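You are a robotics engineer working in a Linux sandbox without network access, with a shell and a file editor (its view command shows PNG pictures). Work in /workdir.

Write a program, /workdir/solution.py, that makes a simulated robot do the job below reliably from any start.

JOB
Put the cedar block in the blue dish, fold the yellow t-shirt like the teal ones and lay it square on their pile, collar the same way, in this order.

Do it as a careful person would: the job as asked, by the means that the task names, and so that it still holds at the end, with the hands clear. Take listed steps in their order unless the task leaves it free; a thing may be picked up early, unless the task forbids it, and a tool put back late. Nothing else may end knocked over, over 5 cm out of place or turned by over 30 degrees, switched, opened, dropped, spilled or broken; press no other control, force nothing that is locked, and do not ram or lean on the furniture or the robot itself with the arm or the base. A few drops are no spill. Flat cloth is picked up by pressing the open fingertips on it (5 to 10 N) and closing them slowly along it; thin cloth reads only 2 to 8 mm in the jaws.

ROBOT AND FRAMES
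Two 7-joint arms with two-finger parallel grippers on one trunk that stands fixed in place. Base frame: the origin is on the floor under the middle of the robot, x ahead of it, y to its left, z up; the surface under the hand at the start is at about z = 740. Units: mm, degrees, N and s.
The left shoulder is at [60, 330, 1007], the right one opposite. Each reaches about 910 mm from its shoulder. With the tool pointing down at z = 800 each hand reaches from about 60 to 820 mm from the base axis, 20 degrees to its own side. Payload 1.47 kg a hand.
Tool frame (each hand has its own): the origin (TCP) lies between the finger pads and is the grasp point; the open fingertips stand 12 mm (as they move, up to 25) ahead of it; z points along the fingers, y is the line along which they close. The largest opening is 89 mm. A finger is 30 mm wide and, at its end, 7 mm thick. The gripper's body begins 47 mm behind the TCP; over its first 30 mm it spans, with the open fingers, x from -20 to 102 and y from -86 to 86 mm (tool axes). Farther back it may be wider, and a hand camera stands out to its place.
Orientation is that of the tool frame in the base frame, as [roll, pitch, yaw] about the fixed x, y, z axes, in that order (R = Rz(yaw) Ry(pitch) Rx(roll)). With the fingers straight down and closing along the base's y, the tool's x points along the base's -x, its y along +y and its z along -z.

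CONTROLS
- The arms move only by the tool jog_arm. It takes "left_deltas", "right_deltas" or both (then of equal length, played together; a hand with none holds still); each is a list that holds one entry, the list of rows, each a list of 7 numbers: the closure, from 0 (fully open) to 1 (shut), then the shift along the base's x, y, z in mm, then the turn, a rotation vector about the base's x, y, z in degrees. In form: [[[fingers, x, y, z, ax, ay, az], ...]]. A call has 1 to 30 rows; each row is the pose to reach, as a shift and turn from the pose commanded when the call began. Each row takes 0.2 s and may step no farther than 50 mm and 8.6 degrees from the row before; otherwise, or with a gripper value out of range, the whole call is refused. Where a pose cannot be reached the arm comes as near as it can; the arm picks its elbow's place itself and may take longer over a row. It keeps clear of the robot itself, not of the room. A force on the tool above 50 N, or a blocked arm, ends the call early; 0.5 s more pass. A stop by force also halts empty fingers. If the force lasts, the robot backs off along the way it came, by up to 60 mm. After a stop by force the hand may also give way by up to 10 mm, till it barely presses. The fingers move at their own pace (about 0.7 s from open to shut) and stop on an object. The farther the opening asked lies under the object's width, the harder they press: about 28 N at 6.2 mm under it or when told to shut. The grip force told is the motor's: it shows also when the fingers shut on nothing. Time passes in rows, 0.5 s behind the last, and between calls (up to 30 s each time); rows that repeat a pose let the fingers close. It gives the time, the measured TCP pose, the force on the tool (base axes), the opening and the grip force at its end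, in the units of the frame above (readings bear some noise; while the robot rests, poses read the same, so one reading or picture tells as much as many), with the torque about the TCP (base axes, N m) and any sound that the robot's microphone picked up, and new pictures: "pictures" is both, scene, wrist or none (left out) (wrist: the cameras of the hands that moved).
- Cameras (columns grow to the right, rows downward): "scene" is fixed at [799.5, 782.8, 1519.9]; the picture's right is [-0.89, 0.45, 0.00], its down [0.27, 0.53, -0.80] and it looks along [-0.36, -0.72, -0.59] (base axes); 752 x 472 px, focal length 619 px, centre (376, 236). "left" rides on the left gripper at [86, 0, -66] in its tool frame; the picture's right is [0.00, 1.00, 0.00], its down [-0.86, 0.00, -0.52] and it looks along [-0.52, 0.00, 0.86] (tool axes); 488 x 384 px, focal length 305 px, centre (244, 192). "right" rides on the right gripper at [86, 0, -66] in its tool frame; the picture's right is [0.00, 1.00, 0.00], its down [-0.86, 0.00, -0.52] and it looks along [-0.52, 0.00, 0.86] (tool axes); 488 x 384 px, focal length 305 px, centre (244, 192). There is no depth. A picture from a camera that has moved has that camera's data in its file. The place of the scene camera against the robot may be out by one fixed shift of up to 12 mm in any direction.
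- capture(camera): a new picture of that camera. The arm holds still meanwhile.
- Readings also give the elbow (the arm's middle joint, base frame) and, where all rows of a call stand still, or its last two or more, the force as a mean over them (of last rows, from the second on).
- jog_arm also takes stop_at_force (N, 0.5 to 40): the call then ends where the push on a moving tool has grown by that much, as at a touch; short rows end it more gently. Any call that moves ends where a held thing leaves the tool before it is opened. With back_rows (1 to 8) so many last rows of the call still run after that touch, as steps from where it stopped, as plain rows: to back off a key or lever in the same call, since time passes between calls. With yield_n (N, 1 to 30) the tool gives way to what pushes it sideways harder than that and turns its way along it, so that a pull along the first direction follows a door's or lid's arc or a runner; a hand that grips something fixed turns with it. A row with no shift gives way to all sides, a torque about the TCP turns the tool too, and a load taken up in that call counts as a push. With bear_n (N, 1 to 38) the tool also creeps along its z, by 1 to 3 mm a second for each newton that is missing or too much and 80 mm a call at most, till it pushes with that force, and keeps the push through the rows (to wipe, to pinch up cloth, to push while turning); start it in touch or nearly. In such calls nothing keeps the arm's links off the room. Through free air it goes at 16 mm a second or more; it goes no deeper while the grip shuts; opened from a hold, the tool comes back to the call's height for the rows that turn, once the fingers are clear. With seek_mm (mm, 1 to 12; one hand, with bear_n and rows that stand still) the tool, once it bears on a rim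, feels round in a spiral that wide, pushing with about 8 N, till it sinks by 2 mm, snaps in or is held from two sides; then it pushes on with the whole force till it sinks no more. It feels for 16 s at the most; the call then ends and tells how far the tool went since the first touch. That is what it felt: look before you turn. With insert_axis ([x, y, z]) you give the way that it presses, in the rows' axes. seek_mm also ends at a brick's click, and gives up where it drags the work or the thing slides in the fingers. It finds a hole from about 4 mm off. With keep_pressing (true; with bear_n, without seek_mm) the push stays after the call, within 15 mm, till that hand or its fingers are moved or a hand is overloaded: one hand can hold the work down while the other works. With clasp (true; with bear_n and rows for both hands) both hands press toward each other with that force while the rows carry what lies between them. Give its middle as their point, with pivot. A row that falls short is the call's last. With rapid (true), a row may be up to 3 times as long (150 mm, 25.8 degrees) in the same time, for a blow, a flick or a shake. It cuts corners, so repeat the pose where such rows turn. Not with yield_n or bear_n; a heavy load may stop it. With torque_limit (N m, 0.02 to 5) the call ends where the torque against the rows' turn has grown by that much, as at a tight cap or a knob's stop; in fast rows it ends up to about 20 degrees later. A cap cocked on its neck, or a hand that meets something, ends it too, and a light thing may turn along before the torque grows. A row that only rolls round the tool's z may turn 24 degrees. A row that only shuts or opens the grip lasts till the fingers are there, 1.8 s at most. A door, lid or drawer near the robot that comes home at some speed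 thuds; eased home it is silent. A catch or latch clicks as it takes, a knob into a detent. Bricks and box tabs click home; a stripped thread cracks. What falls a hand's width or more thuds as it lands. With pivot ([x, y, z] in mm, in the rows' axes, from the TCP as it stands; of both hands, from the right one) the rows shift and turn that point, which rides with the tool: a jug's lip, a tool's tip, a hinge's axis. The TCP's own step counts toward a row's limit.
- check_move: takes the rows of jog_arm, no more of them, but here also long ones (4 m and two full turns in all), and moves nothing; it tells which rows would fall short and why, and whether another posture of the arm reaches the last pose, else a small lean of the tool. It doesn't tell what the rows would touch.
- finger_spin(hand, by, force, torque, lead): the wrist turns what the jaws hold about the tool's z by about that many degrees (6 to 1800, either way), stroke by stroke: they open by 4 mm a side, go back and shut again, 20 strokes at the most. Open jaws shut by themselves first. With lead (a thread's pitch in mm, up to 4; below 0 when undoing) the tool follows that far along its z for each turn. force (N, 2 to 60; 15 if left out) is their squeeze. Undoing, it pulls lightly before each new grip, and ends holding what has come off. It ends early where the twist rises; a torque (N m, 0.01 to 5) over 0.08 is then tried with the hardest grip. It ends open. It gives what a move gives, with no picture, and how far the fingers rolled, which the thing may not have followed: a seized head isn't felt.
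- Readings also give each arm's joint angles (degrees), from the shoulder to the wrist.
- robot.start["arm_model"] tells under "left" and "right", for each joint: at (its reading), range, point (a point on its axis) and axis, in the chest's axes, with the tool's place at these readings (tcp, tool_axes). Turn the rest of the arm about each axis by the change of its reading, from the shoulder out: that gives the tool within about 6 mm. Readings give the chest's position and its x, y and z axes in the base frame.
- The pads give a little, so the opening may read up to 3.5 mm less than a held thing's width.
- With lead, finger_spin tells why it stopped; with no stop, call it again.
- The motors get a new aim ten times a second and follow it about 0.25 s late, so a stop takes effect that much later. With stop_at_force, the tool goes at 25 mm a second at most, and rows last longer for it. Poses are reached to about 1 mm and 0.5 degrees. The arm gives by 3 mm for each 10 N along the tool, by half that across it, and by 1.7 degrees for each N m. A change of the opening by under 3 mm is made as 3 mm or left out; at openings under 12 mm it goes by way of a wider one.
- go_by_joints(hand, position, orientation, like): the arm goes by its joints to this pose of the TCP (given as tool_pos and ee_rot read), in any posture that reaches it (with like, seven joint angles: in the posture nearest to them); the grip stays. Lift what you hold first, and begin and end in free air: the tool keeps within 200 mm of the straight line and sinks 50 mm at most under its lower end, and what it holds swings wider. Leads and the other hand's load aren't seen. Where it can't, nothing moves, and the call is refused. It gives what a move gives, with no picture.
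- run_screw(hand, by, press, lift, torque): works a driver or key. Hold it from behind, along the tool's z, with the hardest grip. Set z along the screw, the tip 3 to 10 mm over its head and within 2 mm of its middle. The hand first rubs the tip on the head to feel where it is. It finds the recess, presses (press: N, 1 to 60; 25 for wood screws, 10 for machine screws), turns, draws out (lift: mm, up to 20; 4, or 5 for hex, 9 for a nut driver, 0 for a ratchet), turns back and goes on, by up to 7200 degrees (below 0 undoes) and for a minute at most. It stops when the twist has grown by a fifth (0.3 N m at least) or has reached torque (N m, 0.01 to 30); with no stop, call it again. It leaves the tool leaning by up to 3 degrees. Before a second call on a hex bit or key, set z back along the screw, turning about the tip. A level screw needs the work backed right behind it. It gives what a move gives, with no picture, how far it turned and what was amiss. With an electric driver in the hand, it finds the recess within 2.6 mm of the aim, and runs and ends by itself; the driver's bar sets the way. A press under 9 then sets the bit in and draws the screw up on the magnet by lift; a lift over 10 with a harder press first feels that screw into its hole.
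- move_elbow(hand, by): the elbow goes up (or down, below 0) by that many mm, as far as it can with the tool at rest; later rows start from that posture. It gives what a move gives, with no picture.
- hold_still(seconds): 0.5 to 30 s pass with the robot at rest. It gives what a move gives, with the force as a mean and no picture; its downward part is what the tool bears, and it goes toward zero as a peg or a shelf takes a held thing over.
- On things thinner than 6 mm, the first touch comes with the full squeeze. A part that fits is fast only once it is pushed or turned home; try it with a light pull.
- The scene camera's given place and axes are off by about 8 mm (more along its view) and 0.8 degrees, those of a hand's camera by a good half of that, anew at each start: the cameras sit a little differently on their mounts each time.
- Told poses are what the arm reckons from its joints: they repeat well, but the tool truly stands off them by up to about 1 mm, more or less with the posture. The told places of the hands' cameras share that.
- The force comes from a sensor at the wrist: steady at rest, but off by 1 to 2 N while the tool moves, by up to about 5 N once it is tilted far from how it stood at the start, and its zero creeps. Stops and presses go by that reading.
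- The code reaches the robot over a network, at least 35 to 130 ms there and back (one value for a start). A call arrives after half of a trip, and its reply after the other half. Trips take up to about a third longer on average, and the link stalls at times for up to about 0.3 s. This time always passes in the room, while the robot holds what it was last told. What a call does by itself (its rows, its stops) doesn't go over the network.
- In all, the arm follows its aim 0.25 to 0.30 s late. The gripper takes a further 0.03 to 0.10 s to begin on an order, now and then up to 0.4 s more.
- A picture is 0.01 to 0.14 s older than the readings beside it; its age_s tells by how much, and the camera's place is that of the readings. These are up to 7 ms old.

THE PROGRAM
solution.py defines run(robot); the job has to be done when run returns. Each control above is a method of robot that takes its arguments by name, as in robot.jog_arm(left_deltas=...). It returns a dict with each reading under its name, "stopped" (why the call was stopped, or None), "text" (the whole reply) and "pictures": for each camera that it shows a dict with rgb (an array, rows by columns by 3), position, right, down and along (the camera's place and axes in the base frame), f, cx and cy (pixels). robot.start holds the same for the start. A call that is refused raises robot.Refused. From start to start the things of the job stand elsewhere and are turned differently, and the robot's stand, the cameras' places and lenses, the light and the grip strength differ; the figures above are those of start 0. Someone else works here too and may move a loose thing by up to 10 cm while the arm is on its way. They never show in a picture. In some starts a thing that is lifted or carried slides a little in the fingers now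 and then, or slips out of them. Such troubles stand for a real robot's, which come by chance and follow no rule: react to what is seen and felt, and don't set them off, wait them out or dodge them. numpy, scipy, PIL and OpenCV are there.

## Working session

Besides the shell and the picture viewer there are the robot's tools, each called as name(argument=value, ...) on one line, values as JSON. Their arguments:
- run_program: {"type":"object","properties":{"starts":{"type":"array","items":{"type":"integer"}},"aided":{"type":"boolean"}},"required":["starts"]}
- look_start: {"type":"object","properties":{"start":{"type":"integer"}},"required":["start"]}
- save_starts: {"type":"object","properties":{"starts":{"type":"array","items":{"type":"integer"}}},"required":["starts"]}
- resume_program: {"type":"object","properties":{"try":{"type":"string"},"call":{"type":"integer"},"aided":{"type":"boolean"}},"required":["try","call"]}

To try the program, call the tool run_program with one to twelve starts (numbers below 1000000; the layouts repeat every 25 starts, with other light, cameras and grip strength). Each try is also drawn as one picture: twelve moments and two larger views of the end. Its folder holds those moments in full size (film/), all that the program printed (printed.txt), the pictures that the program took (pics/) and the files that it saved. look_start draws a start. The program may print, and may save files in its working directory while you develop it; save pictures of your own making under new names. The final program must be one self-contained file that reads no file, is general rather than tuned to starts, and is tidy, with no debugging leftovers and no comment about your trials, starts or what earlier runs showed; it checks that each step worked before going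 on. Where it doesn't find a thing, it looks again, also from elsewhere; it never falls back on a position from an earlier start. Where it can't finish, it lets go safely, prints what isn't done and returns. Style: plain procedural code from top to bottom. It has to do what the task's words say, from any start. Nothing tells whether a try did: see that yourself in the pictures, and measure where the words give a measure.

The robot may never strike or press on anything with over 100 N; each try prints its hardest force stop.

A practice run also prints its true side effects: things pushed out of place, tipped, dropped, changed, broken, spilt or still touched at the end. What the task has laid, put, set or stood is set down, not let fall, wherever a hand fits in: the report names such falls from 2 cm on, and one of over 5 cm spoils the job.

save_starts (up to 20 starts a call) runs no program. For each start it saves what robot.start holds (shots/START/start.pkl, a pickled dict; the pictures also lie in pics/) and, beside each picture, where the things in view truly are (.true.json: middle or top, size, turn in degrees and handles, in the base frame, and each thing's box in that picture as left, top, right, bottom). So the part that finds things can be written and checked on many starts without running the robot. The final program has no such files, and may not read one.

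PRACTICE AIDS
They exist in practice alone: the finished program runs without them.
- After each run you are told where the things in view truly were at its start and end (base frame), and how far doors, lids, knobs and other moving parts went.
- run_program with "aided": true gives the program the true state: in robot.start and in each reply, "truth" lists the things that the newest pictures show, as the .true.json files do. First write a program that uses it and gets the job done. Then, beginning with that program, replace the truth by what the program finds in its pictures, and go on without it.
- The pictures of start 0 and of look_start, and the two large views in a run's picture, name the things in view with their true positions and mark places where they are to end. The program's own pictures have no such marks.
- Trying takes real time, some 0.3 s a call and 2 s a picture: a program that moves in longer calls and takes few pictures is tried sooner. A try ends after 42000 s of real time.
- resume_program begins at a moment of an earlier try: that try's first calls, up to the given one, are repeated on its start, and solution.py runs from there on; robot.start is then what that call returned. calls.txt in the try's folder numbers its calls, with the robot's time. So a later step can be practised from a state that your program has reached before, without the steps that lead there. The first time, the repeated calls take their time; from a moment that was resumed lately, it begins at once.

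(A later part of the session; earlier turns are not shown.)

```bash
cd /workdir; cat dev/hooks.py dev/build.py dev/ed.py; cat sim/go.py; cat tmp/grid.py tmp/load.py
```

```text
import pickle
DEV = dict(t=0, pics=[], truth=None, n=0, calls=0)
def log(*a):
    with open("log.txt", "a") as f: print("%5.1f" % DEV["t"], *[np.round(x, 2) if isinstance(x, float) else x for x in a], file=f)
def heard(r):
    DEV["t"] = r.get("time_s", DEV["t"]); DEV["calls"] += 1
    if r.get("truth"): DEV["truth"] = r["truth"]
    if "left_tool_pos" in r or "right_tool_pos" in r:
        log("      |", *["%s %s w%.1f f%s q%s" % (h[0], np.round(r[h + "_tool_pos"]).astype(int).tolist(), r[h + "_grip_width"], np.round(r[h + "_contact_force"]).astype(int).tolist(), np.round(r[h + "_joint angles"]).astype(int).tolist()) for h in HANDS if h + "_tool_pos" in r], r.get("stopped") or "")
def keep(hand, shot, reply): DEV["pics"].append((DEV["t"], hand, dict(shot), reply.get("truth")))
def glance(name):
    p = arms["robot"].capture(camera="scene")["pictures"]["scene"]
    cv2.imwrite("g%02d_%s.png" % (DEV["n"], name.replace(" ", "_")), p["rgb"][..., ::-1])
def show(steps, shots, shirt):
    DEV["n"] += 1; v = top_view(shots, TABLE + 5 if steps[-1] != "piled" else room["pile_top"] + 8)
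    im = np.clip(cv2.cvtColor(v, cv2.COLOR_HSV2BGR) * 190, 0, 255).astype("u1"); ij = lambda p: tuple(int(x) for x in ((np.array(p[:2]) - GRID[0, 0]) / CELL)[::-1])
    for c in corners(shirt): cv2.circle(im, ij(c[0]), 2, (0, 0, 255), -1)
    T = [t for t in DEV["truth"] or [] if "own_corners" in t]
    if T:
        for p, col in zip(T[0]["own_corners"] + [T[0]["neck"]], [(255, 0, 0), (255, 255, 0), (0, 255, 0), (255, 0, 255), (255, 255, 255)]): cv2.circle(im, ij(p), 4, col, 1)
    c = ij([room["front"] + 270, GRID[shirt].mean(0)[1]]); DEV["c"] = np.array(c); im = cv2.getRectSubPix(im, (380, 330), c)[::-1, ::-1].copy()
    cv2.putText(im, "%d %s t=%d" % (DEV["n"], steps[-1], DEV["t"]), (4, 14), 0, .5, (0, 255, 255)); cv2.imwrite("v%02d.png" % DEV["n"], im)
    log("=====", DEV["n"], steps, "area", area(shirt), T)
    pickle.dump(dict(steps=list(steps), shots=[dict(s, rgb=s["rgb"].astype("f2")) for s in shots], truth=T, room={k: (v.astype("f2") if np.ndim(v) == 2 else v) if isinstance(v, np.ndarray) else v for k, v in room.items() if k != "shots"},
                     arms={h: {k: arms[h][k] for k in ("grey", "mount")} for h in HANDS}, t=DEV["t"]), open("s%02d.pkl" % DEV["n"], "wb"))
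def sketch(put):
    im = cv2.imread("v%02d.png" % DEV["n"]); c = DEV["c"]; dense = np.vstack([np.linspace(p, q, 20) for p, q in zip(OUTLINE, np.roll(OUTLINE, -1, 0))])
    cv2.polylines(im, [np.int32(np.array([189.5, 164.5]) - (((put(dense) - GRID[0, 0]) / CELL)[:, ::-1] - c))], True, (0, 0, 255), 1); cv2.imwrite("v%02d.png" % DEV["n"], im)
def packet(shots):
    DEV["n"] += 1; (c, h), z = room["pile"], room["pile_top"] + 10; s = shots[0]; P = shifted(c, h, *np.meshgrid(np.arange(165, -165, -1.), np.arange(190, -190, -1.), indexing="ij"))
    ray = np.dstack([P, np.full(P.shape[:2], z)]) - s["position"]; u, v = ((s[k] - .5 + s["f"] * (ray @ s[a]) / (ray @ s["along"])).astype("f4") for k, a in (("cx", "right"), ("cy", "down")))
    im = np.clip(cv2.remap(s["rgb"].astype("f4"), u, v, cv2.INTER_CUBIC)[..., ::-1] * 190, 0, 255).astype("u1").copy(); a, b = (room["pile_size"] / 2).astype(int)
    cv2.rectangle(im, (190 - b, 165 - a), (190 + b, 165 + a), (0, 0, 255), 1); cv2.putText(im, "%d piled t=%d" % (DEV["n"], DEV["t"]), (4, 14), 0, .5, (0, 0, 255)); cv2.imwrite("v%02d.png" % DEV["n"], im)
    T = [t for t in DEV["truth"] or [] if "own_corners" in t]; log("=====", DEV["n"], "packet area", T)
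    pickle.dump(dict(steps=["piled"], shots=[dict(s, rgb=s["rgb"].astype("f2"))], truth=T, room={k: (v.astype("f2") if np.ndim(v) == 2 else v) if isinstance(v, np.ndarray) else v for k, v in room.items()}, t=DEV["t"]), open("s%02d.pkl" % DEV["n"], "wb"))
def resume(robot): return False
def resumed(steps): return steps
def finish(): log("end", DEV["truth"])
import sys,re
src=open('/workdir/dev/core.py').read(); hooks=open('/workdir/dev/hooks.py').read()
out=''.join(hooks if l.rstrip().endswith('#H') else l for l in src.splitlines(True))
open('/workdir/solution.py','w').write(out)
class Ed:
    def __init__(s,f='/workdir/dev/core.py'): s.f=f; s.s=open(f).read()
    def __call__(s,a,b):
        assert s.s.count(a)==1,(a,s.s.count(a)); s.s=s.s.replace(a,b)
    def func(s,name,new):
        import re
        m=re.search(r'^def %s\(.*?(?=^\S|\Z)'%name,s.s,re.S|re.M)
        i=m.start(); m2=re.compile(r'^\S',re.M).search(s.s,s.s.index('\n',i)+1); j=m2.start() if m2 else len(s.s)
        s.s=s.s[:i]+(new.strip('\n')+'\n\n\n' if new else '')+s.s[j:]
    def save(s): open(s.f,'w').write(s.s)
"""go.py tag k[:seed] ... : run dev/core.py in the local simulator"""
import sys, os, glob, time, traceback
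sys.path.insert(0,'/workdir/sim'); from world import *
def true(rb):
    pc,pa=np.array(rb.box['pile'][0][:2]),np.radians(rb.box['pile'][1]); q=(rb.c.x[:,:2]-pc)@np.array([[np.cos(pa),-np.sin(pa)],[np.sin(pa),np.cos(pa)]])
    return 'TRUE',np.int_([q[:,0].min(),q[:,0].max(),q[:,1].min(),q[:,1].max(),rb.c.x[:,2].min(),rb.c.x[:,2].max()]).tolist(),np.int_(q[rb.c.near(0,12)]).tolist(),np.int_(q[rb.c.near(0,185)]).tolist()
tag=sys.argv[1]; src=open('/workdir/dev/core.py').read(); opts=[a for a in sys.argv[2:] if '=' in a]
for a in sys.argv[2:]:
    if '=' in a: continue
    k,seed=(list(map(int,a.split(':')))+[0])[:2]; d=f'/workdir/tmp/{tag}/{k}_{seed}'; os.makedirs(d,exist_ok=True); os.chdir(d)
    for f in glob.glob('*'): os.remove(f)
    t0=time.time(); rb=Robot(k,seed,verbose=False,lb=[15,12,18][seed%3]); rb.film=None; g={}; exec(compile(src,'core.py','exec'),g)
    for o in opts: exec(o,g,None) if not o.startswith('rb.') else exec(o)
    rb.warn=lambda m,rb=rb,g=g: (m.split(':')[0] not in rb.warned[-2:]) and (rb.warned.append(m.split(':')[0]),g['log']('!!',m))
    if g.get('START'):
        F=rb.F; py=PILE[k%25][1]; yc=py-(370 if py>-200 else 330); fl=g['START']=='flat'
        rb.c.flat(np.array([F+(490 if fl else 60) if F<370 and py>-200 else F+(330 if fl else 60),yc,744.]),180 if fl else 0,1 if fl else -1); rb.quiet=0; rb.wait(1); rb.block=[np.array([*rb.box['dish'][0][:2],754.]),rb.box['dish'][1]]; rb.begin()
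        g['resumed']=lambda s,g=g: (g['room'].update(laid_along=0,let_go_at={}),[g['START']])[1]
    else: rb.heap().begin()
    g['log']('camerr',{h:e[0].round(1) for h,e in rb.camerr.items()})
    try: g['run'](rb)
    except Exception: traceback.print_exc()
    L=open('log.txt').read().splitlines(); st=[l for l in L if '=====' in l]
    print(a,'t',round(rb.t),'active',round(rb.active),'real',round(time.time()-t0),st and st[-1].split('area')[0][12:],[l[6:] for l in L if 'on pile' in l],true(rb),sorted(set(rb.warned)),flush=True)
    fs=sorted(glob.glob('v*.png'))
    cv2.imwrite('v99.png',cv2.resize(rb.top(np.array(rb.box['pile'][0][:2]),f=1.8),(380,330)))
    if fs: sheet([cv2.imread(f) for f in fs]+[cv2.resize(rb.top(np.array(rb.box['pile'][0][:2]),f=1.8),(380,330))],5,'all.png')
import sys,glob,cv2,numpy as np
out,sc,per,pat=sys.argv[1],float(sys.argv[2]),int(sys.argv[3]),sys.argv[4]; rows=[]
for d in sys.argv[5:]:
    fs=sorted(glob.glob(d+'/'+pat)); fs=[f for f in fs if not f.endswith('v01.png')]
    ims=[cv2.resize(cv2.imread(f),None,fx=sc,fy=sc,interpolation=cv2.INTER_AREA) for f in fs]
    if not ims: continue
    for im,f in zip(ims,fs): cv2.putText(im,d.split('/')[-1].replace('start','')+(' '+f.split('/')[-1][:-4] if pat[0]!='v' else ''),(4,im.shape[0]-5),0,.45,(255,255,255))
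    ims+=[ims[0]*0]*(-len(ims)%per); rows+=[np.hstack(ims[i:i+per]) for i in range(0,len(ims),per)]
cv2.imwrite(out,np.vstack(rows))
import pickle,glob,sys,os,numpy as np,cv2
os.chdir('/workdir/tmp')
g={}; exec(compile(open('/workdir/dev/core.py').read(),'core.py','exec'),g); g['log']=lambda *a:None
def load(f):
    d=pickle.load(open(f,'rb'))
    for s in d['shots']: s['rgb']=s['rgb'].astype('f4')
    g['room'].clear(); g['room'].update({k:(v.astype('f4') if isinstance(v,np.ndarray) and v.ndim==2 else v) for k,v in d['room'].items()})
    return d
```

```bash
cd /workdir; cat sim/world.py
```

```text
import pickle, sys, numpy as np, cv2
from scipy.spatial.transform import Rotation as Rot
from cloth import Cloth
HANDS = ("left", "right")
FRONT = [360,365,360,310,315,255,320,280,290,370,320,405,255,220,320,375,345,415,255,265,315,405,260,420,325]
PILE = [(253,7,-76),(190,9,-91),(205,203,-57),(281,59,-114),(262,-240,-57),(222,155,-112),(268,209,-90),(302,-143,-64),(268,-3,-94),(175,83,-95),(241,83,-112),(192,81,-82),(321,-327,-114),(280,148,-114),(201,40,-107),(234,30,-59),(352,-143,-67),(300,-98,-91),(260,57,-119),(205,34,-77),(312,75,-90),(196,172,-95),(290,22,-66),(245,-45,-97),(210,58,-113)]
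DISH = [(119,289,170),(224,219,-167),(213,454,-171),(209,282,176),(223,18,-157),(170,377,169),(259,479,-153),(131,169,-176),(220,228,159),(278,281,-177),(195,319,-169),(112,384,174),(136,-80,153),(113,418,-144),(109,268,161),(273,270,161),(113,-20,-179),(318,93,-179),(316,307,178),(230,269,167),(118,311,176),(232,430,180),(229,251,168),(311,240,172),(211,294,172)]
HEAP = [(624,-431),(627,-432),(630,-214),(700,-471),(674,-701),(591,-368),(688,-166),(621,-540),(696,-486),(635,-459),(729,-373),(826,-330),(565,-755),(539,-323),(592,-444),(628,-376),(673,-662),(797,-485),(633,-347),(665,-436),(676,-392),(770,-311),(549,-436),(814,-493),(678,-480)]
CAM = np.array([[0, 1, 0], [-0.857, 0, -0.515], [-0.515, 0, 0.857]]).T
def tip(w): return 25 - 13 * (w / 89) ** 2
def rodr(a, t):
    K = np.array([[0, -a[2], a[1]], [a[2], 0, -a[0]], [-a[1], a[0], 0]]); return np.eye(3) + np.sin(t) * K + (1 - np.cos(t)) * K @ K
class Arm:
    def __init__(s, m):
        s.m = m; s.at = np.radians(m["at"]); s.lim = np.radians(m["range"]); s.pt = np.array(m["point"]) + [0, 0, 1007]
        s.ax = np.array(m["axis"]); s.ax /= np.linalg.norm(s.ax, axis=1)[:, None]; s.tcp = np.array(m["tcp"]) + [0, 0, 1007]; s.R0 = np.array(m["tool_axes"]).T; s.q = s.at.copy()
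    def fk(s, q):
        R, t = np.eye(3), np.zeros(3); P, A = [], []
        for k in range(7):
            p, a = R @ s.pt[k] + t, R @ s.ax[k]; P.append(p); A.append(a); M = rodr(a, q[k] - s.at[k]); R, t = M @ R, M @ (t - p) + p
        return R @ s.tcp + t, R @ s.R0, np.array(P), np.array(A)
    def ik(s, p, R, q, n=40):
        q = q.copy(); R = R.as_matrix()
        for it in range(n):
            x, M, P, A = s.fk(q); e = np.r_[p - x, 250 * cv2.Rodrigues(R @ M.T)[0].ravel()]
            if it and np.linalg.norm(e) < .3: break
            J = np.vstack([np.cross(A, x - P).T, 250 * A.T]); room = np.minimum(q - s.lim[:, 0], s.lim[:, 1] - q)
            w = np.clip(room / .3, .02, 1); J = J * w; e *= min(1, 80 / np.linalg.norm(e))
            inv = J.T @ np.linalg.inv(J @ J.T + 30 * np.eye(6)); z = (it < 3) * (-.3 * np.sign(q - s.lim.mean(1)) * np.clip(.5 - room, 0, 1))
            q = np.clip(q + w * (inv @ e + z - inv @ (J @ z)), s.lim[:, 0], s.lim[:, 1])
        return q, np.linalg.norm(e)
def tex():
    im = np.zeros((480, 540, 3), "u1"); im[:] = 170, 134, 62; back = im.copy(); o = np.array([270, 0])
    for t in (im, back):
        for sg in (1, -1):
            for ln in ([(155, 52), (146, 110), (150, 165), (170, 200)], [(240, 142), (201, 205)], [(0, 452), (170, 452)], [(66, 5), (45, 45 if t is im else 25), (0, 58 if t is im else 28)]):
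                cv2.polylines(t, [np.int32(np.array(ln) * [sg, 1] + o)], False, (150, 115, 45), 2)
    cv2.circle(im, (270, 132), 21, (215, 205, 175), -1); im[160:176, 218:322] = 70, 95, 105; im[176:194, 218:322] = 215, 205, 175
    return im, back
class Refused(Exception): pass
class Robot:
    Refused = Refused; free = False
    def __init__(s, k, seed=0, verbose=True, **kw):
        s.rng = np.random.default_rng(seed + 100 * k); s.k = k = k % 25; s.F = F = FRONT[k]; s.c = Cloth(**kw); s.verbose = verbose
        st = pickle.load(open(f"/workdir/shots/{k}/start.pkl", "rb")); s.arm = {h: Arm(st["arm_model"][h]) for h in HANDS}; s.scene = st["pictures"]["scene"]
        px, py, pa = PILE[k]; dx, dy, da = DISH[k]
        s.box = dict(table=((F + 287, py - 250, 720), 0, (575, 1400, 40), 3), pile=((F + px, py, 751), pa + 90, (244, 215, 60), 8), shorts=((F + 200, py - s.rng.uniform(745, 800), 738), 0, (317, 278, 36), 4),
                     wall=((F + 625, 0, 1000), 0, (100, 3000, 2000), 3), dish=((F + dx, dy, 740), da, (130, 100, 36), 4), stand=((45, 0, 715), 0, (220, 900, 50), 3))
        s.block = [np.array([F + px + 5., py + 2, 791]), pa + 10.]; s.block_in = None
        s.c.boxes(list(s.box.values())); s.tex = tex(); s.t = 0; s.active = 0; s.calls = 0; s.quiet = 1; s.film = []; s.warned = []
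        s.cmd = {h: (np.array(st[h + "_tool_pos"]), Rot.from_euler("xyz", st[h + "_ee_rot"], degrees=True)) for h in HANDS}
        s.mid = dict(s.cmd); s.aim = dict(s.cmd); s.pose = dict(s.cmd); s.w = {h: 88.7 for h in HANDS}; s.wcmd = dict(s.w); s.att = {h: None for h in HANDS}
        s.force = {h: np.zeros(3) for h in HANDS}; s.press = {h: 0 for h in HANDS}; s.grab = (-45, 8, 300, 8); s.layers = 99; s.slip = 0; s.miss = 0
        s.camerr = {h: (s.rng.normal(0, 2.5, 3), Rot.from_rotvec(s.rng.normal(0, .005, 3))) for h in HANDS}; s.model = st["arm_model"]
        s.c.flat(np.array([F + 40, py - 370, 744.]))
    def heap(s):
        c = s.c; hx, hy = HEAP[s.k]; c.flat(np.array([hx, hy, 1100.]), s.rng.uniform(0, 360), s.rng.choice([1, -1])); i = c.near(s.rng.normal(*s.grab[:2]), s.rng.normal(*s.grab[2:])); c.x[:, :2] += [hx, hy] - c.x[i, :2]
        c.x[:, 2] += s.rng.normal(0, .3, len(c.x)); c.ref = None; A = c.A; c.boxes([s.box["table"]])
        for t in range(130):
            A["AI"][:4] = i; A["AW"][0, :3] = 1, 0, 0; A["AT"][0, :3] = hx, hy, np.interp(t, [0, 60, 130], [1100, 1100, 850]); A["AV"][0] = 0; A["N"][7] = 1; c.step(40)
        A["N"][7] = 0; c.boxes(list(s.box.values())); s.quiet = 0; s.wait(1); s.t = 0; s.active = 0; return s
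    def begin(s): s.start = s.reply(None, ["scene", "left", "right"]); s.start["arm_model"] = s.model; return s
    KEEP = "t active calls cmd mid aim pose w wcmd att block block_in box camerr".split()
    def save(s, f): pickle.dump(({k: getattr(s, k) for k in s.KEEP}, s.c.x.copy(), {h: a.q for h, a in s.arm.items()}), open(f, "wb"))
    def load(s, f):
        d, x, q = pickle.load(open(f, "rb")); s.__dict__.update(d); s.c.x[:] = x; s.c.v[:] = 0; s.c.ref = None; s.c.boxes(list(s.box.values()))
        for h in q: s.arm[h].q = q[h]
        return s
    def warn(s, m):
        if m.split(":")[0] not in s.warned[-3:]:
            s.warned.append(m.split(":")[0]); print(f"   !! t={s.t:.1f} {m}", flush=True)
    def ground(s, P):
        z = np.zeros(len(P))
        for n, (c, yaw, size, r) in s.box.items():
            l = (P[:, :2] - c[:2]) @ Rot.from_euler("z", yaw, degrees=True).as_matrix()[:2, :2]
            top = c[2] + size[2] / 2 if n != "dish" else np.where((abs(l) < [56, 41]).all(1), 744, 758)
            z = np.where((abs(l) < np.array(size[:2]) / 2).all(1), np.maximum(z, top), z)
        return z
    def under(s, p):
        c = s.c; t = c.x[c.tri]; a, b, r = t[:, 1, :2] - t[:, 0, :2], t[:, 2, :2] - t[:, 0, :2], p[:2] - t[:, 0, :2]
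        den = a[:, 0] * b[:, 1] - a[:, 1] * b[:, 0] + 1e-9; u, v = (r[:, 0] * b[:, 1] - r[:, 1] * b[:, 0]) / den, (a[:, 0] * r[:, 1] - a[:, 1] * r[:, 0]) / den
        i = np.nonzero((u >= 0) & (v >= 0) & (u + v <= 1))[0]; w = np.column_stack([1 - u[i] - v[i], u[i], v[i]]); P = (t[i] * w[..., None]).sum(1); o = np.argsort(-P[:, 2])
        return c.tri[i[o]], w[o], P[o]
    def grasp(s, h):
        p, R = s.pose[h]; w = s.w[h]; rows = []; loc = R.inv().apply(s.c.x - p)
        if s.rng.random() < s.miss: return None
        if s.press[h] > 1:
            ys = np.linspace(-w / 2 - 3, w / 2 + 3, 9); most = 0
            for xt in (-11, 0, 11):
                cov = [y for y in ys if len(s.under(p + R.apply([xt, y, tip(w)]))[0])]
                if len(cov) < 3: continue
                q = p + R.apply([xt, np.mean(cov), tip(w)]); T, W, P = s.under(q); m = min((P[:, 2] < q[2] + 45).sum(), s.layers); most = max(most, m)
                for l in range(len(T) - m, len(T)): rows.append((T[l], W[l], R.inv().apply(P[l] - p), np.array([xt, 0, 24 - np.ptp(cov) * .3 - (len(T) - l) * 3.6]), 1))
            if not rows: return None
            width = 4 * most
        else:
            i = np.nonzero((abs(loc[:, 0]) < 19) & (abs(loc[:, 1]) < w / 2 + 2) & (loc[:, 2] > -20) & (loc[:, 2] < 26))[0]
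            if not len(i): return None
            width = 3 + .7 * len(i); rank = np.argsort(np.argsort(loc[i, 1])) / len(i) - .5
            rows = [([j] * 3, [1, 0, 0], loc[j], np.array([loc[j, 0], r * width * 2, loc[j, 2]]), 2) for j, r in zip(i, rank)]
        a = dict(zip("T W a b kind".split(), map(np.array, zip(*rows)))); a.update(w0=w, width=min(width, 25), shut=False, last=None)
        if s.verbose: print(f"   .. t={s.t:.1f} {h} takes", sorted({tuple(np.int_(np.round((s.c.uv[t] * ww[:, None]).sum(0) / 20) * 20).tolist()) for t, ww, k in zip(a["T"], a["W"], a["kind"]) if k})[:8], "w", round(width, 1))
        return a
    def tick(s, dt=.02):
        c = s.c; A = c.A; m = 0; part = {}
        for h in HANDS:
            for src, dst in ((s.cmd, s.mid), (s.mid, s.aim)):
                k = dt / .11; dst[h] = (dst[h][0] + k * (src[h][0] - dst[h][0]), Rot.from_rotvec(k * (src[h][1] * dst[h][1].inv()).as_rotvec()) * dst[h][1])
            p, R = s.aim[h]; w = s.w[h]
            tips = p + R.apply([[x, y * (w / 2 + 3), tip(w)] for x in (-13, 13) for y in (-1, 1)]); pen = max(0, (s.ground(tips) + 1.5 - tips[:, 2]).max())
            if s.block_in == h: b = p + R.apply(s.block_at); pen = max(pen, s.ground(b[None])[0] + 10 - b[2])
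            if pen > 12: s.warn(f"{h} presses hard: {pen / .3:.0f} N at {p.round()}")
            s.pose[h] = (p + [0, 0, min(pen, 30)], R); s.press[h] = pen / .3; p = s.pose[h][0]
            if s.wcmd[h] < w - .5 and s.att[h] is None and w > 15 and not s.block_in:
                if np.linalg.norm(p - s.block[0]) < 25: s.block_in = h; s.block_at = R.inv().apply(s.block[0] - p); s.block_yaw = s.block[1] - R.as_euler("xyz", degrees=True)[2]
                elif s.press[h] > 1 or s.wcmd[h] < 5: s.att[h] = s.grasp(h)
            if s.block_in == h:
                s.block = [p + R.apply(s.block_at), s.block_yaw + R.as_euler("xyz", degrees=True)[2]]
                if s.wcmd[h] > 42: s.block_in = None; s.block[0][2] = s.ground(s.block[0][None])[0] + 10
            a = s.att[h]; floor = 38 if s.block_in == h else a["width"] if a else 0
            s.w[h] = w = max(floor, w + np.clip(s.wcmd[h] - w, -127 * dt, 127 * dt))
            if a and (a["shut"] and s.wcmd[h] > a["width"] + 3 and (s.press[h] < .5 or w > a["w0"] - 1 or a["kind"][0] == 2) or not a["shut"] and s.wcmd[h] > a["w0"] + 1): s.att[h] = a = None
            if a and a["shut"] and s.press[h] < .5 and s.rng.random() < s.slip * dt: s.att[h] = a = None; s.lost = True; s.warn(h + " SLIP")
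            if a:
                f = np.clip((a["w0"] - w) / (a["w0"] - a["width"]), 0, 1); a["shut"] |= f > .99
                use = (a["kind"] != 0) | (f < .35 and not a["shut"]); ff = np.where(a["kind"] == 0, min(1, 2 * f), f)[:, None]
                goal = p + R.apply(a["a"] + ff ** [1, 1, .6] * (a["b"] - a["a"])); last = goal if a["last"] is None else a["last"]; a["last"] = goal; n = use.sum(); part[h] = slice(m, m + n)
                A["AI"][4 * m:4 * (m + n)] = np.column_stack([a["T"], a["T"][:, 0]])[use].ravel(); A["AW"][m:m + n, :3] = a["W"][use]; A["AT"][m:m + n, :3] = last[use]; A["AV"][m:m + n, :3] = (goal - last)[use] * c.dt / dt; m += n
        A["N"][7] = m; A["AF"][:] = 0; s.t += dt
        if m or s.quiet < .3:
            c.step(round(dt / c.dt)); s.active += dt; s.quiet = s.quiet + dt if not m and np.percentile(abs(c.v), 99.5) < 6 else 0
        for h in HANDS:
            f = A["AF"][part[h], :3].sum(0) * 8e-5 * 1e-3 / c.dt / dt * 2 if h in part else np.zeros(3)
            s.force[h] = .7 * s.force[h] + .3 * (f + [0, 0, s.press[h]])
        if s.film is not None and m and round(s.t / dt) % 25 == 0: s.film.append((s.t, c.x.astype("f4")))
    def bodies(s, h):
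        p, R = s.pose[h]; P = s.arm[h].fk(s.arm[h].q)[2]
        pts = [(p + R.apply(l), r) for l, r in (((0, 0, 5), 18), ((0, -55, -62), 28), ((0, 55, -62), 28), ((86, 0, -70), 25), ((0, 0, -110), 45), ((0, 0, -170), 45), ((0, 0, -240), 50))]
        return pts + [(P[4] + (P[3] - P[4]) * t, 50) for t in (0, .3, .6, 1)]
    def clearance(s):
        B = {h: s.bodies(h) for h in HANDS}; gap = min(np.linalg.norm(a - b) - ra - rb for a, ra in B["left"] for b, rb in B["right"])
        if gap < 15: s.warn(f"hands close: {gap:.0f}")
        for h in HANDS:
            for i, (p, r) in enumerate(B[h][1:]):
                if p[0] + r > s.F + 565: s.warn(f"{h} near wall: part {i + 1}")
                elif p[2] - r < s.ground(p + np.array([[0, 0, 0], [r * .7, 0, 0], [-r * .7, 0, 0], [0, r * .7, 0], [0, -r * .7, 0]])).clip(0, 781).max() + 3: s.warn(f"{h} body low: part {i + 1} {p.round()}")
    def wait(s, t):
        for i in range(round(t / .02)): s.tick()
    def rows(s, kw):
        D = {h: np.array(kw[h + "_deltas"][0], float) for h in HANDS if kw.get(h + "_deltas")}
        if len({len(d) for d in D.values()}) != 1: raise Refused("lengths")
        return D
    def check_move(s, **kw):
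        D = s.rows(kw); keep = dict(s.pose), {h: a.q for h, a in s.arm.items()}; last = dict(s.cmd); text = "every row is in reach"; way = 0
        if max(len(d) for d in D.values()) > 30: raise Refused("rows")
        for i in range(len(next(iter(D.values())))):
            goal = {h: (s.cmd[h][0] + d[i, 1:4], Rot.from_rotvec(d[i, 4:], degrees=True) * s.cmd[h][1]) for h, d in D.items()}
            n = 1 + int(max(max(np.linalg.norm(goal[h][0] - last[h][0]) / 70, (goal[h][1] * last[h][1].inv()).magnitude() / .25) for h in D))
            for j in range(1, n + 1):
                for h in D:
                    s.pose[h] = (last[h][0] + (goal[h][0] - last[h][0]) * j / n, Rot.from_rotvec(j / n * (goal[h][1] * last[h][1].inv()).as_rotvec()) * last[h][1])
                    s.arm[h].q, err = s.arm[h].ik(*s.pose[h], s.arm[h].q)
                    if err > 4: text = f"{h} hand would fall short: row {i + 1} by {err:.0f} q {np.degrees(s.arm[h].q).round()}"
                B = {h: s.bodies(h) for h in HANDS}; gap = min(np.linalg.norm(a - b) - ra - rb for a, ra in B["left"] for b, rb in B["right"])
                if gap < 15: text = f"hands would fall short: row {i + 1} meet {gap:.0f}"
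                if "short" in text: break
            if "short" in text: break
            last.update(goal)
        s.pose = keep[0]
        for h in HANDS: s.arm[h].q = keep[1][h]
        return dict(text=text, stopped=None)
    def jog_arm(s, pictures="none", bear_n=None, stop_at_force=None, rapid=False, **kw):
        D = s.rows(kw); k = 3 if rapid else 1; s.lost = False
        for h, d in D.items():
            e = np.vstack([np.zeros(7), d]); r = Rot.from_rotvec(e[:, 4:], degrees=True)
            if len(d) > 30 or np.linalg.norm(np.diff(e[:, 1:4], axis=0), axis=1).max() > 50.001 * k or np.degrees((r[1:] * r[:-1].inv()).magnitude()).max() > 8.601 * k or d[:, 0].min() < 0 or d[:, 0].max() > 1: raise Refused("row too long")
        base = dict(s.cmd); stopped = None; creep = {h: np.zeros(3) for h in D}; f0 = dict(s.press)
        if bear_n:
            for i in range(200):
                todo = [h for h in D if s.press[h] < bear_n - 1]
                if not todo: break
                for h in todo: creep[h] += s.cmd[h][1].apply([0, 0, .35]); s.cmd[h] = (base[h][0] + creep[h], base[h][1])
                s.tick()
        for i in range(len(next(iter(D.values())))):
            goal = {h: (base[h][0] + d[i, 1:4], Rot.from_rotvec(d[i, 4:], degrees=True) * base[h][1]) for h, d in D.items()}; short = False; n = 10
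            for h in D:
                q, err = (s.arm[h].q, 0) if s.free else s.arm[h].ik(*goal[h], s.arm[h].q); n = max(n, int(np.degrees(abs(q - s.arm[h].q).max()) / 90 / .02)); s.arm[h].q = q
                if err > 3:
                    x, M = s.arm[h].fk(q)[:2]; s.warn(f"{h} falls short: {err:.0f} at {goal[h][0].round()} q {np.degrees(q).round()}"); goal[h] = (x, Rot.from_matrix(M)); short = True
                if stop_at_force: n = max(n, int(np.linalg.norm(goal[h][0] - s.cmd[h][0]) / .5))
                if abs(88.7 * (1 - D[h][i, 0]) - s.wcmd[h]) > 1 and np.linalg.norm(goal[h][0] + creep[h] - s.cmd[h][0]) < .1: n = max(n, int(abs(88.7 * (1 - D[h][i, 0]) - s.w[h]) / 2.54) + 8)
                s.wcmd[h] = 88.7 * (1 - D[h][i, 0])
            a = {h: (s.cmd[h][0] - creep[h], s.cmd[h][1]) for h in D}
            for j in range(1, n + 1):
                for h in D:
                    if bear_n: creep[h] += s.cmd[h][1].apply([0, 0, np.clip((bear_n - s.press[h]) * .04, -.5, .35)])
                    s.cmd[h] = (a[h][0] + creep[h] + (goal[h][0] - a[h][0]) * j / n, Rot.from_rotvec(j / n * (goal[h][1] * a[h][1].inv()).as_rotvec()) * a[h][1])
                s.tick()
                if stop_at_force and any(s.press[h] - f0[h] > stop_at_force or np.linalg.norm(s.force[h][:2]) > stop_at_force / 2 for h in D): stopped = "force"; s.cmd = dict(s.aim); s.mid = dict(s.aim); break
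            if not s.free: s.clearance()
            if s.lost: stopped = "the held thing left the tool"
            if short or stopped: break
        s.wait(.6)
        return s.reply(stopped, {"none": [], "scene": ["scene"], "wrist": list(D), "both": ["scene", *D]}[pictures])
    def hold_still(s, seconds): s.wait(seconds); return s.reply(None, [])
    def go_by_joints(s, hand, position, orientation, like=None):
        h = hand; R = Rot.from_euler("xyz", orientation, degrees=True); p = np.array(position, float); arm = s.arm[h]
        for t in range(8):
            q, err = arm.ik(p, R, (np.radians(like) if like else arm.q) + (t > 0) * s.rng.normal(0, .4, 7), 100)
            if err < 2: break
        else: raise Refused(f"no posture for {p}")
        q0 = arm.q
        for j in range(1, 131):
            if j % 5 == 0: arm.q = q0 + (q - q0) * j / 130; x, M = arm.fk(arm.q)[:2]; s.cmd[h] = (x, Rot.from_matrix(M)); s.clearance()
            s.tick()
        s.cmd[h] = (p, R); s.wait(.7); return s.reply(None, [])
    def capture(s, camera): s.wait(.1); return dict(pictures={camera: s.picture(camera)}, stopped=None, text="")
    def reply(s, stopped, cams):
        s.calls += 1; r = dict(stopped=stopped, text="", time_s=round(s.t, 1), pictures={c: s.picture(c) for c in cams})
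        if cams: r["truth"] = [dict(own_corners=[s.c.x[s.c.near(*p)].round().tolist() for p in ((170, 467), (-170, 467), (-253, 153), (253, 153))], neck=s.c.x[s.c.near(0, 12)].round().tolist())]
        for h in HANDS:
            p, R = s.pose[h]; r.update({h + "_tool_pos": p.round(1).tolist(), h + "_ee_rot": R.as_euler("xyz", degrees=True).round(1).tolist(), h + "_grip_width": round(float(s.w[h]), 1), h + "_contact_force": s.force[h].round(1).tolist(), h + "_joint angles": np.degrees(s.arm[h].q).round(1).tolist()})
        return r
    def picture(s, cam):
        if cam == "scene": told = {k: v for k, v in s.scene.items() if k != "rgb"}; return dict(told, rgb=s.render(told, 752, 472))
        p, R = s.pose[cam]; M = R.as_matrix() @ CAM; mk = lambda p, M: dict(position=p, right=M[:, 0], down=M[:, 1], along=M[:, 2], f=305., cx=244., cy=192., age_s=.05)
        e, E = s.camerr[cam]; return dict(mk(p + R.apply([86, 0, -66]), M), rgb=s.render(mk(p + R.apply(e + [86, 0, -66]), (R * E).as_matrix() @ CAM), 488, 384, cam))
    def render(s, c, W, H, own=None):
        M = np.column_stack([c["right"], c["down"], c["along"]]); o = c["position"]
        u, v = np.meshgrid((np.arange(W, dtype="f4") + .5 - c["cx"]) / c["f"], (np.arange(H, dtype="f4") + .5 - c["cy"]) / c["f"]); d = (np.stack([u, v, np.ones_like(u)], -1) @ M.T).astype("f4")
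        Z = np.full((H, W), 4000, "f4"); im = np.zeros((H, W, 3), "f4"); im[:] = 62, 36, 24
        col = dict(table=(150, 148, 140), pile=(50, 90, 85), shorts=(76, 82, 57), wall=(95, 105, 130), dish=(55, 75, 95), stand=(25, 25, 25), block=(150, 100, 70), finger=(16, 16, 17))
        items = [(n, np.array(b[0]), Rot.from_euler("z", b[1], degrees=True), b[2]) for n, b in s.box.items()] + [("block", s.block[0], Rot.from_euler("z", s.block[1], degrees=True), (70, 40, 20))]
        for h in HANDS:
            p, R = s.pose[h]
            for sg in (-1, 1): items.append(("finger", p + R.apply([0, sg * (s.w[h] / 2 + 6), tip(s.w[h]) - 40]), R, (30, 12, 80)))
            if h != own: items += [("finger", p + R.apply([0, 0, -70]), R, (50, 130, 46)), ("table", p + R.apply([0, 0, -190]), R, (80, 80, 200))]
        for n, ctr, R, size in items:
            half = np.array(size, "f4") / 2; cs = (ctr + R.apply(np.array([[a, b, e] for a in (-1, 1) for b in (-1, 1) for e in (-1, 1)]) * half) - o) @ M; sl = np.s_[:, :]
            if cs[:, 2].max() < 0: continue
            if cs[:, 2].min() > 1:
                px = cs[:, :2] / cs[:, 2:] * c["f"] + [c["cx"], c["cy"]]; lo, hi = np.clip(px.min(0), 0, [W, H]).astype(int), np.clip(px.max(0) + 2, 0, [W, H]).astype(int); sl = np.s_[lo[1]:hi[1], lo[0]:hi[0]]
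            ol = R.inv().apply(o - ctr).astype("f4"); dl = d[sl] @ R.as_matrix().astype("f4") + 1e-9; t1, t2 = (-half - ol) / dl, (half - ol) / dl; tn = np.minimum(t1, t2); tf = np.maximum(t1, t2)
            t = np.maximum(np.maximum(tn[..., 0], tn[..., 1]), tn[..., 2]); hit = (t < np.minimum(np.minimum(tf[..., 0], tf[..., 1]), tf[..., 2])) & (t > 0) & (t < Z[sl]); Z[sl][hit] = t[hit]
            k = np.array(col[n], "f4") * np.where(tn[..., 2][hit] == t[hit], 1, .6)[:, None]
            if n == "pile":
                l = ol + dl[hit] * t[hit][:, None]; k[(np.hypot(l[:, 0] + 32, l[:, 1]) < 22) | (abs(l[:, 0] + 83) < 12) & (abs(l[:, 1]) < 59)] = 170, 166, 145
            im[sl][hit] = k
        A = s.c.A; q = (s.c.x - o) @ M; A["SC"][:, :2] = q[:, :2] / np.maximum(q[:, 2:], 1) * c["f"] + [c["cx"], c["cy"]]; A["SC"][:, 2] = q[:, 2]; A["SIZE"][:] = W, H, 0, 0
        zb = A["ZB"].reshape(472, 752)[:H, :W]; zb[:] = Z; s.c.f["normals"](); s.c.f["raster"](); hit = zb < Z
        uv = A["UVB"].reshape(472, 752, 4)[:H, :W][hit]; n = A["NB"].reshape(472, 752, 4)[:H, :W][hit][:, :3]; n /= np.linalg.norm(n, axis=1)[:, None] + 1e-9
        i, j = uv[:, 1].astype(int).clip(0, 479), (uv[:, 0] + 270).astype(int).clip(0, 539); uv[:, 2] = np.sign((n * d[hit]).sum(1)); n *= -uv[:, 2:3]
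        im[hit] = np.where(uv[:, 2:3] > 0, s.tex[0][i, j], s.tex[1][i, j]) * (.55 + .42 * (n @ [-.3, .25, .92]).clip(0, 1))[:, None]
        z = np.minimum(zb, 1200).astype("f4"); im *= 1 - np.clip(z - cv2.GaussianBlur(z, (0, 0), 3), 0, 4)[..., None] * .07
        return np.clip(cv2.GaussianBlur(im, (0, 0), .7) + s.rng.normal(0, 2, im.shape), 0, 255).astype("u1")
    def top(s, at=None, size=(420, 340), f=1.):
        keep = s.pose; s.pose = {h: (np.array([0, 0, 9000.]), Rot.identity()) for h in HANDS}
        at = (s.c.x.min(0) + s.c.x.max(0))[:2] / 2 if at is None else at
        im = s.render(dict(position=np.array([*at, 1640.]), right=np.array([0, -1., 0]), down=np.array([-1., 0, 0]), along=np.array([0, 0, -1.]), f=450. * f, cx=size[0] / 2, cy=size[1] / 2), *size); s.pose = keep
        return im[..., ::-1].copy()
    def side(s, size=(420, 340)):
        o = np.array([-350., s.c.x[:, 1].mean() + 250, 1350]); a = s.c.x.mean(0) - o; a /= np.linalg.norm(a); r = np.cross(a, [0, 0, 1]); r /= np.linalg.norm(r)
        return s.render(dict(position=o, right=r, down=np.cross(a, r), along=a, f=560., cx=size[0] / 2, cy=size[1] / 2), *size)[..., ::-1].copy()
def sheet(ims, cols, f):
    ims = list(ims)
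    while len(ims) % cols: ims.append(ims[0] * 0)
    cv2.imwrite(f, np.vstack([np.hstack(ims[i:i + cols]) for i in range(0, len(ims), cols)]))
```

```bash
cd /workdir; cat dev/p2.py | head -40; paste -d'\n' <(cut -c1-230 runs/011_start20/printed.txt) | head -70; echo; cut -c1-160 tmp/lp.txt | head -70
```

```text
def run(robot):
    arms.update(robot=robot, **{h: {"gap": OPEN, "mount": np.zeros(2)} for h in HANDS}); note(robot.start); unfold_arms()
    room.update(front=320, back=895, from_pile=np.full(GRID.shape[:2], 500.), free=np.full(GRID.shape[:2], 500.))
    for mid in ((540, -330), (640, -150), (640, -330), (500, -200), (560, -480)):
        move([{"left": camera_pose([440, max(mid[1] + 410, 40), 1400], 2), "right": camera_pose([440, mid[1], 1400], 2)}])
        for heading in (70, 90, 110, -70, -90):
            for tilt in (-90, 25, 45):
                if heading < 0 and tilt > 0: continue
                sp = {h: shifted(np.array(mid, float), heading, 0, s * 150) for h, s in zip(HANDS, (1, -1))}
                gr = {h: grasp_at(h, sp[h], 0, heading + 90, True, tilt if h == "left" else -90) for h in HANDS}
                st = approach(gr)
                t = robot.check_move(**deltas({h: [s[h] for s in st] for h in HANDS}))["text"]
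                print(mid, heading, [(round(g["yaw"]), int(g["tilt"])) for g in gr.values()], t[:200].replace("\n", " ").replace("the arm would", "").replace("hand would fall short", ""))
(540, -330) 70 [(-21, 0), (-20, 0)] every row is in reach
(540, -330) 70 [(-21, 25), (-20, 0)] every row is in reach
(540, -330) 70 [(-21, 45), (-20, 0)] every row is in reach
(540, -330) 90 [(-8, 14), (0, 0)] every row is in reach
(540, -330) 90 [(-8, 25), (0, 0)] every row is in reach
(540, -330) 90 [(-8, 45), (0, 0)] left : row 1 (row 1:  meet the other arm; short by 85.0 mm and 2.0 degrees; another posture of the arm reaches the last pose)
(540, -330) 110 [(-20, 32), (20, 0)] every row is in reach
(540, -330) 110 [(-20, 32), (20, 0)] every row is in reach
(540, -330) 110 [(-20, 45), (20, 0)] every row is in reach
(540, -330) -70 [(-39, 56), (21, 0)] every row is in reach
(540, -330) -90 [(-41, 56), (0, 0)] left : row 1, 2, 3 (row 1: the arm is stretched; short by 11.0 mm and 1.0 degrees; no clear posture reaches the last pose from here)
(640, -150) 70 [(-19, 0), (-20, 8)] every row is in reach
(640, -150) 70 [(-19, 25), (-20, 8)] every row is in reach
(640, -150) 70 [(-19, 45), (-20, 8)] every row is in reach
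(640, -150) 90 [(2, 0), (4, 12)] every row is in reach
(640, -150) 90 [(2, 25), (4, 12)] every row is in reach
(640, -150) 90 [(2, 45), (4, 12)] every row is in reach
(640, -150) 110 [(20, 0), (18, 12)] left : row 1, 2 (row 1:  meet the other arm; short by 71.0 mm and 4.0 degrees; another posture of the arm reaches the last pose) right : row 1, 2
(640, -150) 110 [(20, 25), (18, 12)] left : row 1, 2 (row 1:  meet the other arm; short by 17.0 mm and 1.0 degrees; another posture of the arm reaches the last pose) right : row 1, 2
(640, -150) 110 [(20, 45), (18, 12)] left : row 1, 2 (row 1:  meet the other arm; short by 36.0 mm and 1.0 degrees; another posture of the arm reaches the last pose) right : row 1, 2
(640, -150) -70 [(-11, 42), (21, 0)] every row is in reach
(640, -150) -90 [(-28, 56), (-2, 0)] every row is in reach
(640, -330) 70 [(-24, 14), (-19, 6)] every row is in reach
(640, -330) 70 [(-24, 25), (-19, 6)] every row is in reach
(640, -330) 70 [(-24, 45), (-19, 6)] every row is in reach
(640, -330) 90 [(-17, 28), (0, 6)] left : row 1 (row 1:  meet the other arm; short by 38.0 mm and 1.0 degrees; another posture of the arm reaches the last pose)
(640, -330) 90 [(-17, 28), (0, 6)] left : row 1 (row 1:  meet the other arm; short by 38.0 mm and 1.0 degrees; another posture of the arm reaches the last pose)
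(640, -330) 90 [(-17, 45), (0, 6)] left : row 1 (row 1:  meet the other arm; short by 14.0 mm and 1.0 degrees; another posture of the arm reaches the last pose)
(640, -330) 110 [(-33, 46), (19, 6)] left : row 1 (row 1:  meet the other arm; short by 14.0 mm and 1.0 degrees; another posture of the arm reaches the last pose)
(640, -330) 110 [(-33, 46), (19, 6)] left : row 1 (row 1:  meet the other arm; short by 14.0 mm and 1.0 degrees; another posture of the arm reaches the last pose)
(640, -330) 110 [(-33, 46), (19, 6)] left : row 1 (row 1:  meet the other arm; short by 14.0 mm and 1.0 degrees; another posture of the arm reaches the last pose)
(640, -330) -70 [(-35, 56), (18, 0)] left : row 1, 2, 3 (row 1: the arm is stretched; short by 51.0 mm and 3.0 degrees; no clear posture reaches the last pose from here)
(640, -330) -90 [(-37, 56), (0, 0)] left : row 1, 2, 3 (row 1: the arm is stretched; short by 105.0 mm and 6.0 degrees; no clear posture reaches the last pose from here)
(500, -200) 70 [(-18, 0), (-22, 0)] every row is in reach
(500, -200) 70 [(-18, 25), (-22, 0)] every row is in reach
(500, -200) 70 [(-18, 45), (-22, 0)] every row is in reach
(500, -200) 90 [(-1, 0), (2, 0)] every row is in reach
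(500, -200) 90 [(-1, 25), (2, 0)] every row is in reach
(500, -200) 90 [(-1, 45), (2, 0)] left : row 1 (row 1:  meet the other arm; short by 24.0 mm and 0.0 degrees; another posture of the arm reaches the last pose)
(500, -200) 110 [(17, 0), (22, 0)] every row is in reach
(500, -200) 110 [(17, 25), (22, 0)] every row is in reach
(500, -200) 110 [(17, 45), (22, 0)] left : row 1 (row 1:  meet the other arm; short by 101.0 mm and 3.0 degrees; another posture of the arm reaches the last pose)
(500, -200) -70 [(11, 20), (20, 0)] every row is in reach
(500, -200) -90 [(-17, 26), (-1, 0)] every row is in reach
(560, -480) 70 [(-45, 42), (-22, 0)] every row is in reach
(560, -480) 70 [(-45, 42), (-22, 0)] every row is in reach
(560, -480) 70 [(-45, 45), (-22, 0)] every row is in reach
(560, -480) 90 [(-62, 56), (2, 0)] every row is in reach
(560, -480) 90 [(-62, 56), (2, 0)] every row is in reach
(560, -480) 90 [(-62, 56), (2, 0)] every row is in reach
(560, -480) 110 [(-62, 56), (21, 0)] left : row 1, 2, 3 (row 1: the arm is stretched; short by 41.0 mm and 4.0 degrees; no clear posture reaches the last pose from here)
(560, -480) 110 [(-62, 56), (21, 0)] left : row 1, 2, 3 (row 1: the arm is stretched; short by 41.0 mm and 4.0 degrees; no clear posture reaches the last pose from here)
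(560, -480) 110 [(-62, 56), (21, 0)] left : row 1, 2, 3 (row 1: the arm is stretched; short by 41.0 mm and 4.0 degrees; no clear posture reaches the last pose from here)
(560, -480) -70 [(-45, 56), (21, 0)] left : row 1, 2, 3 (row 1: the arm is stretched; short by 123.0 mm and 9.0 degrees; no clear posture reaches the last pose from here)
(560, -480) -90 [(-46, 56), (2, 0)] left : row 1, 2, 3 (row 1: the arm is stretched; short by 186.0 mm and 13.0 degrees; no clear posture reaches the last pose from here)

(540, -330) 70 [(-21, 0), (-20, 0)] hands would fall short: row 1 meet 4
(540, -330) 70 [(-21, 25), (-20, 0)] every row is in reach
(540, -330) 70 [(-21, 45), (-20, 0)] every row is in reach
(540, -330) 90 [(-8, 14), (0, 0)] hands would fall short: row 1 meet 12
(540, -330) 90 [(-8, 25), (0, 0)] every row is in reach
(540, -330) 90 [(-8, 45), (0, 0)] every row is in reach
(540, -330) 110 [(-20, 32), (20, 0)] hands would fall short: row 1 meet 8
(540, -330) 110 [(-20, 32), (20, 0)] hands would fall short: row 1 meet 8
(540, -330) 110 [(-20, 45), (20, 0)] every row is in reach
(540, -330) -70 [(-39, 56), (21, 0)] every row is in reach
(540, -330) -90 [(-41, 56), (0, 0)] left : row 1 by 18 q [48. 82. -8. 28. -3. 15. 13.]
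(640, -150) 70 [(-19, 0), (-20, 8)] every row is in reach
(640, -150) 70 [(-19, 25), (-20, 8)] every row is in reach
(640, -150) 70 [(-19, 45), (-20, 8)] every row is in reach
(640, -150) 90 [(2, 0), (4, 12)] hands would fall short: row 1 meet -4
(640, -150) 90 [(2, 25), (4, 12)] every row is in reach
(640, -150) 90 [(2, 45), (4, 12)] every row is in reach
(640, -150) 110 [(20, 0), (18, 12)] hands would fall short: row 1 meet 8
(640, -150) 110 [(20, 25), (18, 12)] hands would fall short: row 1 meet -25
(640, -150) 110 [(20, 45), (18, 12)] hands would fall short: row 1 meet -62
(640, -150) -70 [(-11, 42), (21, 0)] every row is in reach
(640, -150) -90 [(-28, 56), (-2, 0)] every row is in reach
(640, -330) 70 [(-24, 14), (-19, 6)] hands would fall short: row 1 meet 4
(640, -330) 70 [(-24, 25), (-19, 6)] every row is in reach
(640, -330) 70 [(-24, 45), (-19, 6)] every row is in reach
(640, -330) 90 [(-17, 28), (0, 6)] hands would fall short: row 1 meet 7
(640, -330) 90 [(-17, 28), (0, 6)] hands would fall short: row 1 meet 7
(640, -330) 90 [(-17, 45), (0, 6)] hands would fall short: row 1 meet -17
(640, -330) 110 [(-33, 46), (19, 6)] hands would fall short: row 1 meet -13
(640, -330) 110 [(-33, 46), (19, 6)] hands would fall short: row 1 meet -13
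(640, -330) 110 [(-33, 46), (19, 6)] hands would fall short: row 1 meet -13
(640, -330) -70 [(-35, 56), (18, 0)] left : row 1 by 80 q [ 55.  77. -24.  41.  34.  11. -11.]
(640, -330) -90 [(-37, 56), (0, 0)] left : row 1 by 63 q [ 39.  85.  16.  15. -33.  30.  22.]
(500, -200) 70 [(-18, 0), (-22, 0)] every row is in reach
(500, -200) 70 [(-18, 25), (-22, 0)] every row is in reach
(500, -200) 70 [(-18, 45), (-22, 0)] every row is in reach
(500, -200) 90 [(-1, 0), (2, 0)] hands would fall short: row 1 meet 15
(500, -200) 90 [(-1, 25), (2, 0)] every row is in reach
(500, -200) 90 [(-1, 45), (2, 0)] every row is in reach
(500, -200) 110 [(17, 0), (22, 0)] hands would fall short: row 1 meet -4
(500, -200) 110 [(17, 25), (22, 0)] every row is in reach
(500, -200) 110 [(17, 45), (22, 0)] every row is in reach
(500, -200) -70 [(11, 20), (20, 0)] every row is in reach
(500, -200) -90 [(-17, 26), (-1, 0)] every row is in reach
(560, -480) 70 [(-45, 42), (-22, 0)] every row is in reach
(560, -480) 70 [(-45, 42), (-22, 0)] every row is in reach
(560, -480) 70 [(-45, 45), (-22, 0)] every row is in reach
(560, -480) 90 [(-62, 56), (2, 0)] every row is in reach
(560, -480) 90 [(-62, 56), (2, 0)] every row is in reach
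(560, -480) 90 [(-62, 56), (2, 0)] every row is in reach
(560, -480) 110 [(-62, 56), (21, 0)] left : row 1 by 53 q [-111.  -85.  175.   22.   -1.   18.    9.]
(560, -480) 110 [(-62, 56), (21, 0)] left : row 1 by 53 q [-111.  -85.  175.   22.   -1.   18.    9.]
(560, -480) 110 [(-62, 56), (21, 0)] left : row 1 by 53 q [-111.  -85.  175.   22.   -1.   18.    9.]
(560, -480) -70 [(-45, 56), (21, 0)] left : row 1 by 80 q [ 49. 104.  29.  -3. -42.  64.  21.]
(560, -480) -90 [(-46, 56), (2, 0)] left : row 1 by 54 q [ 32.  45.   9.  84. -49.  11.  56.]
```

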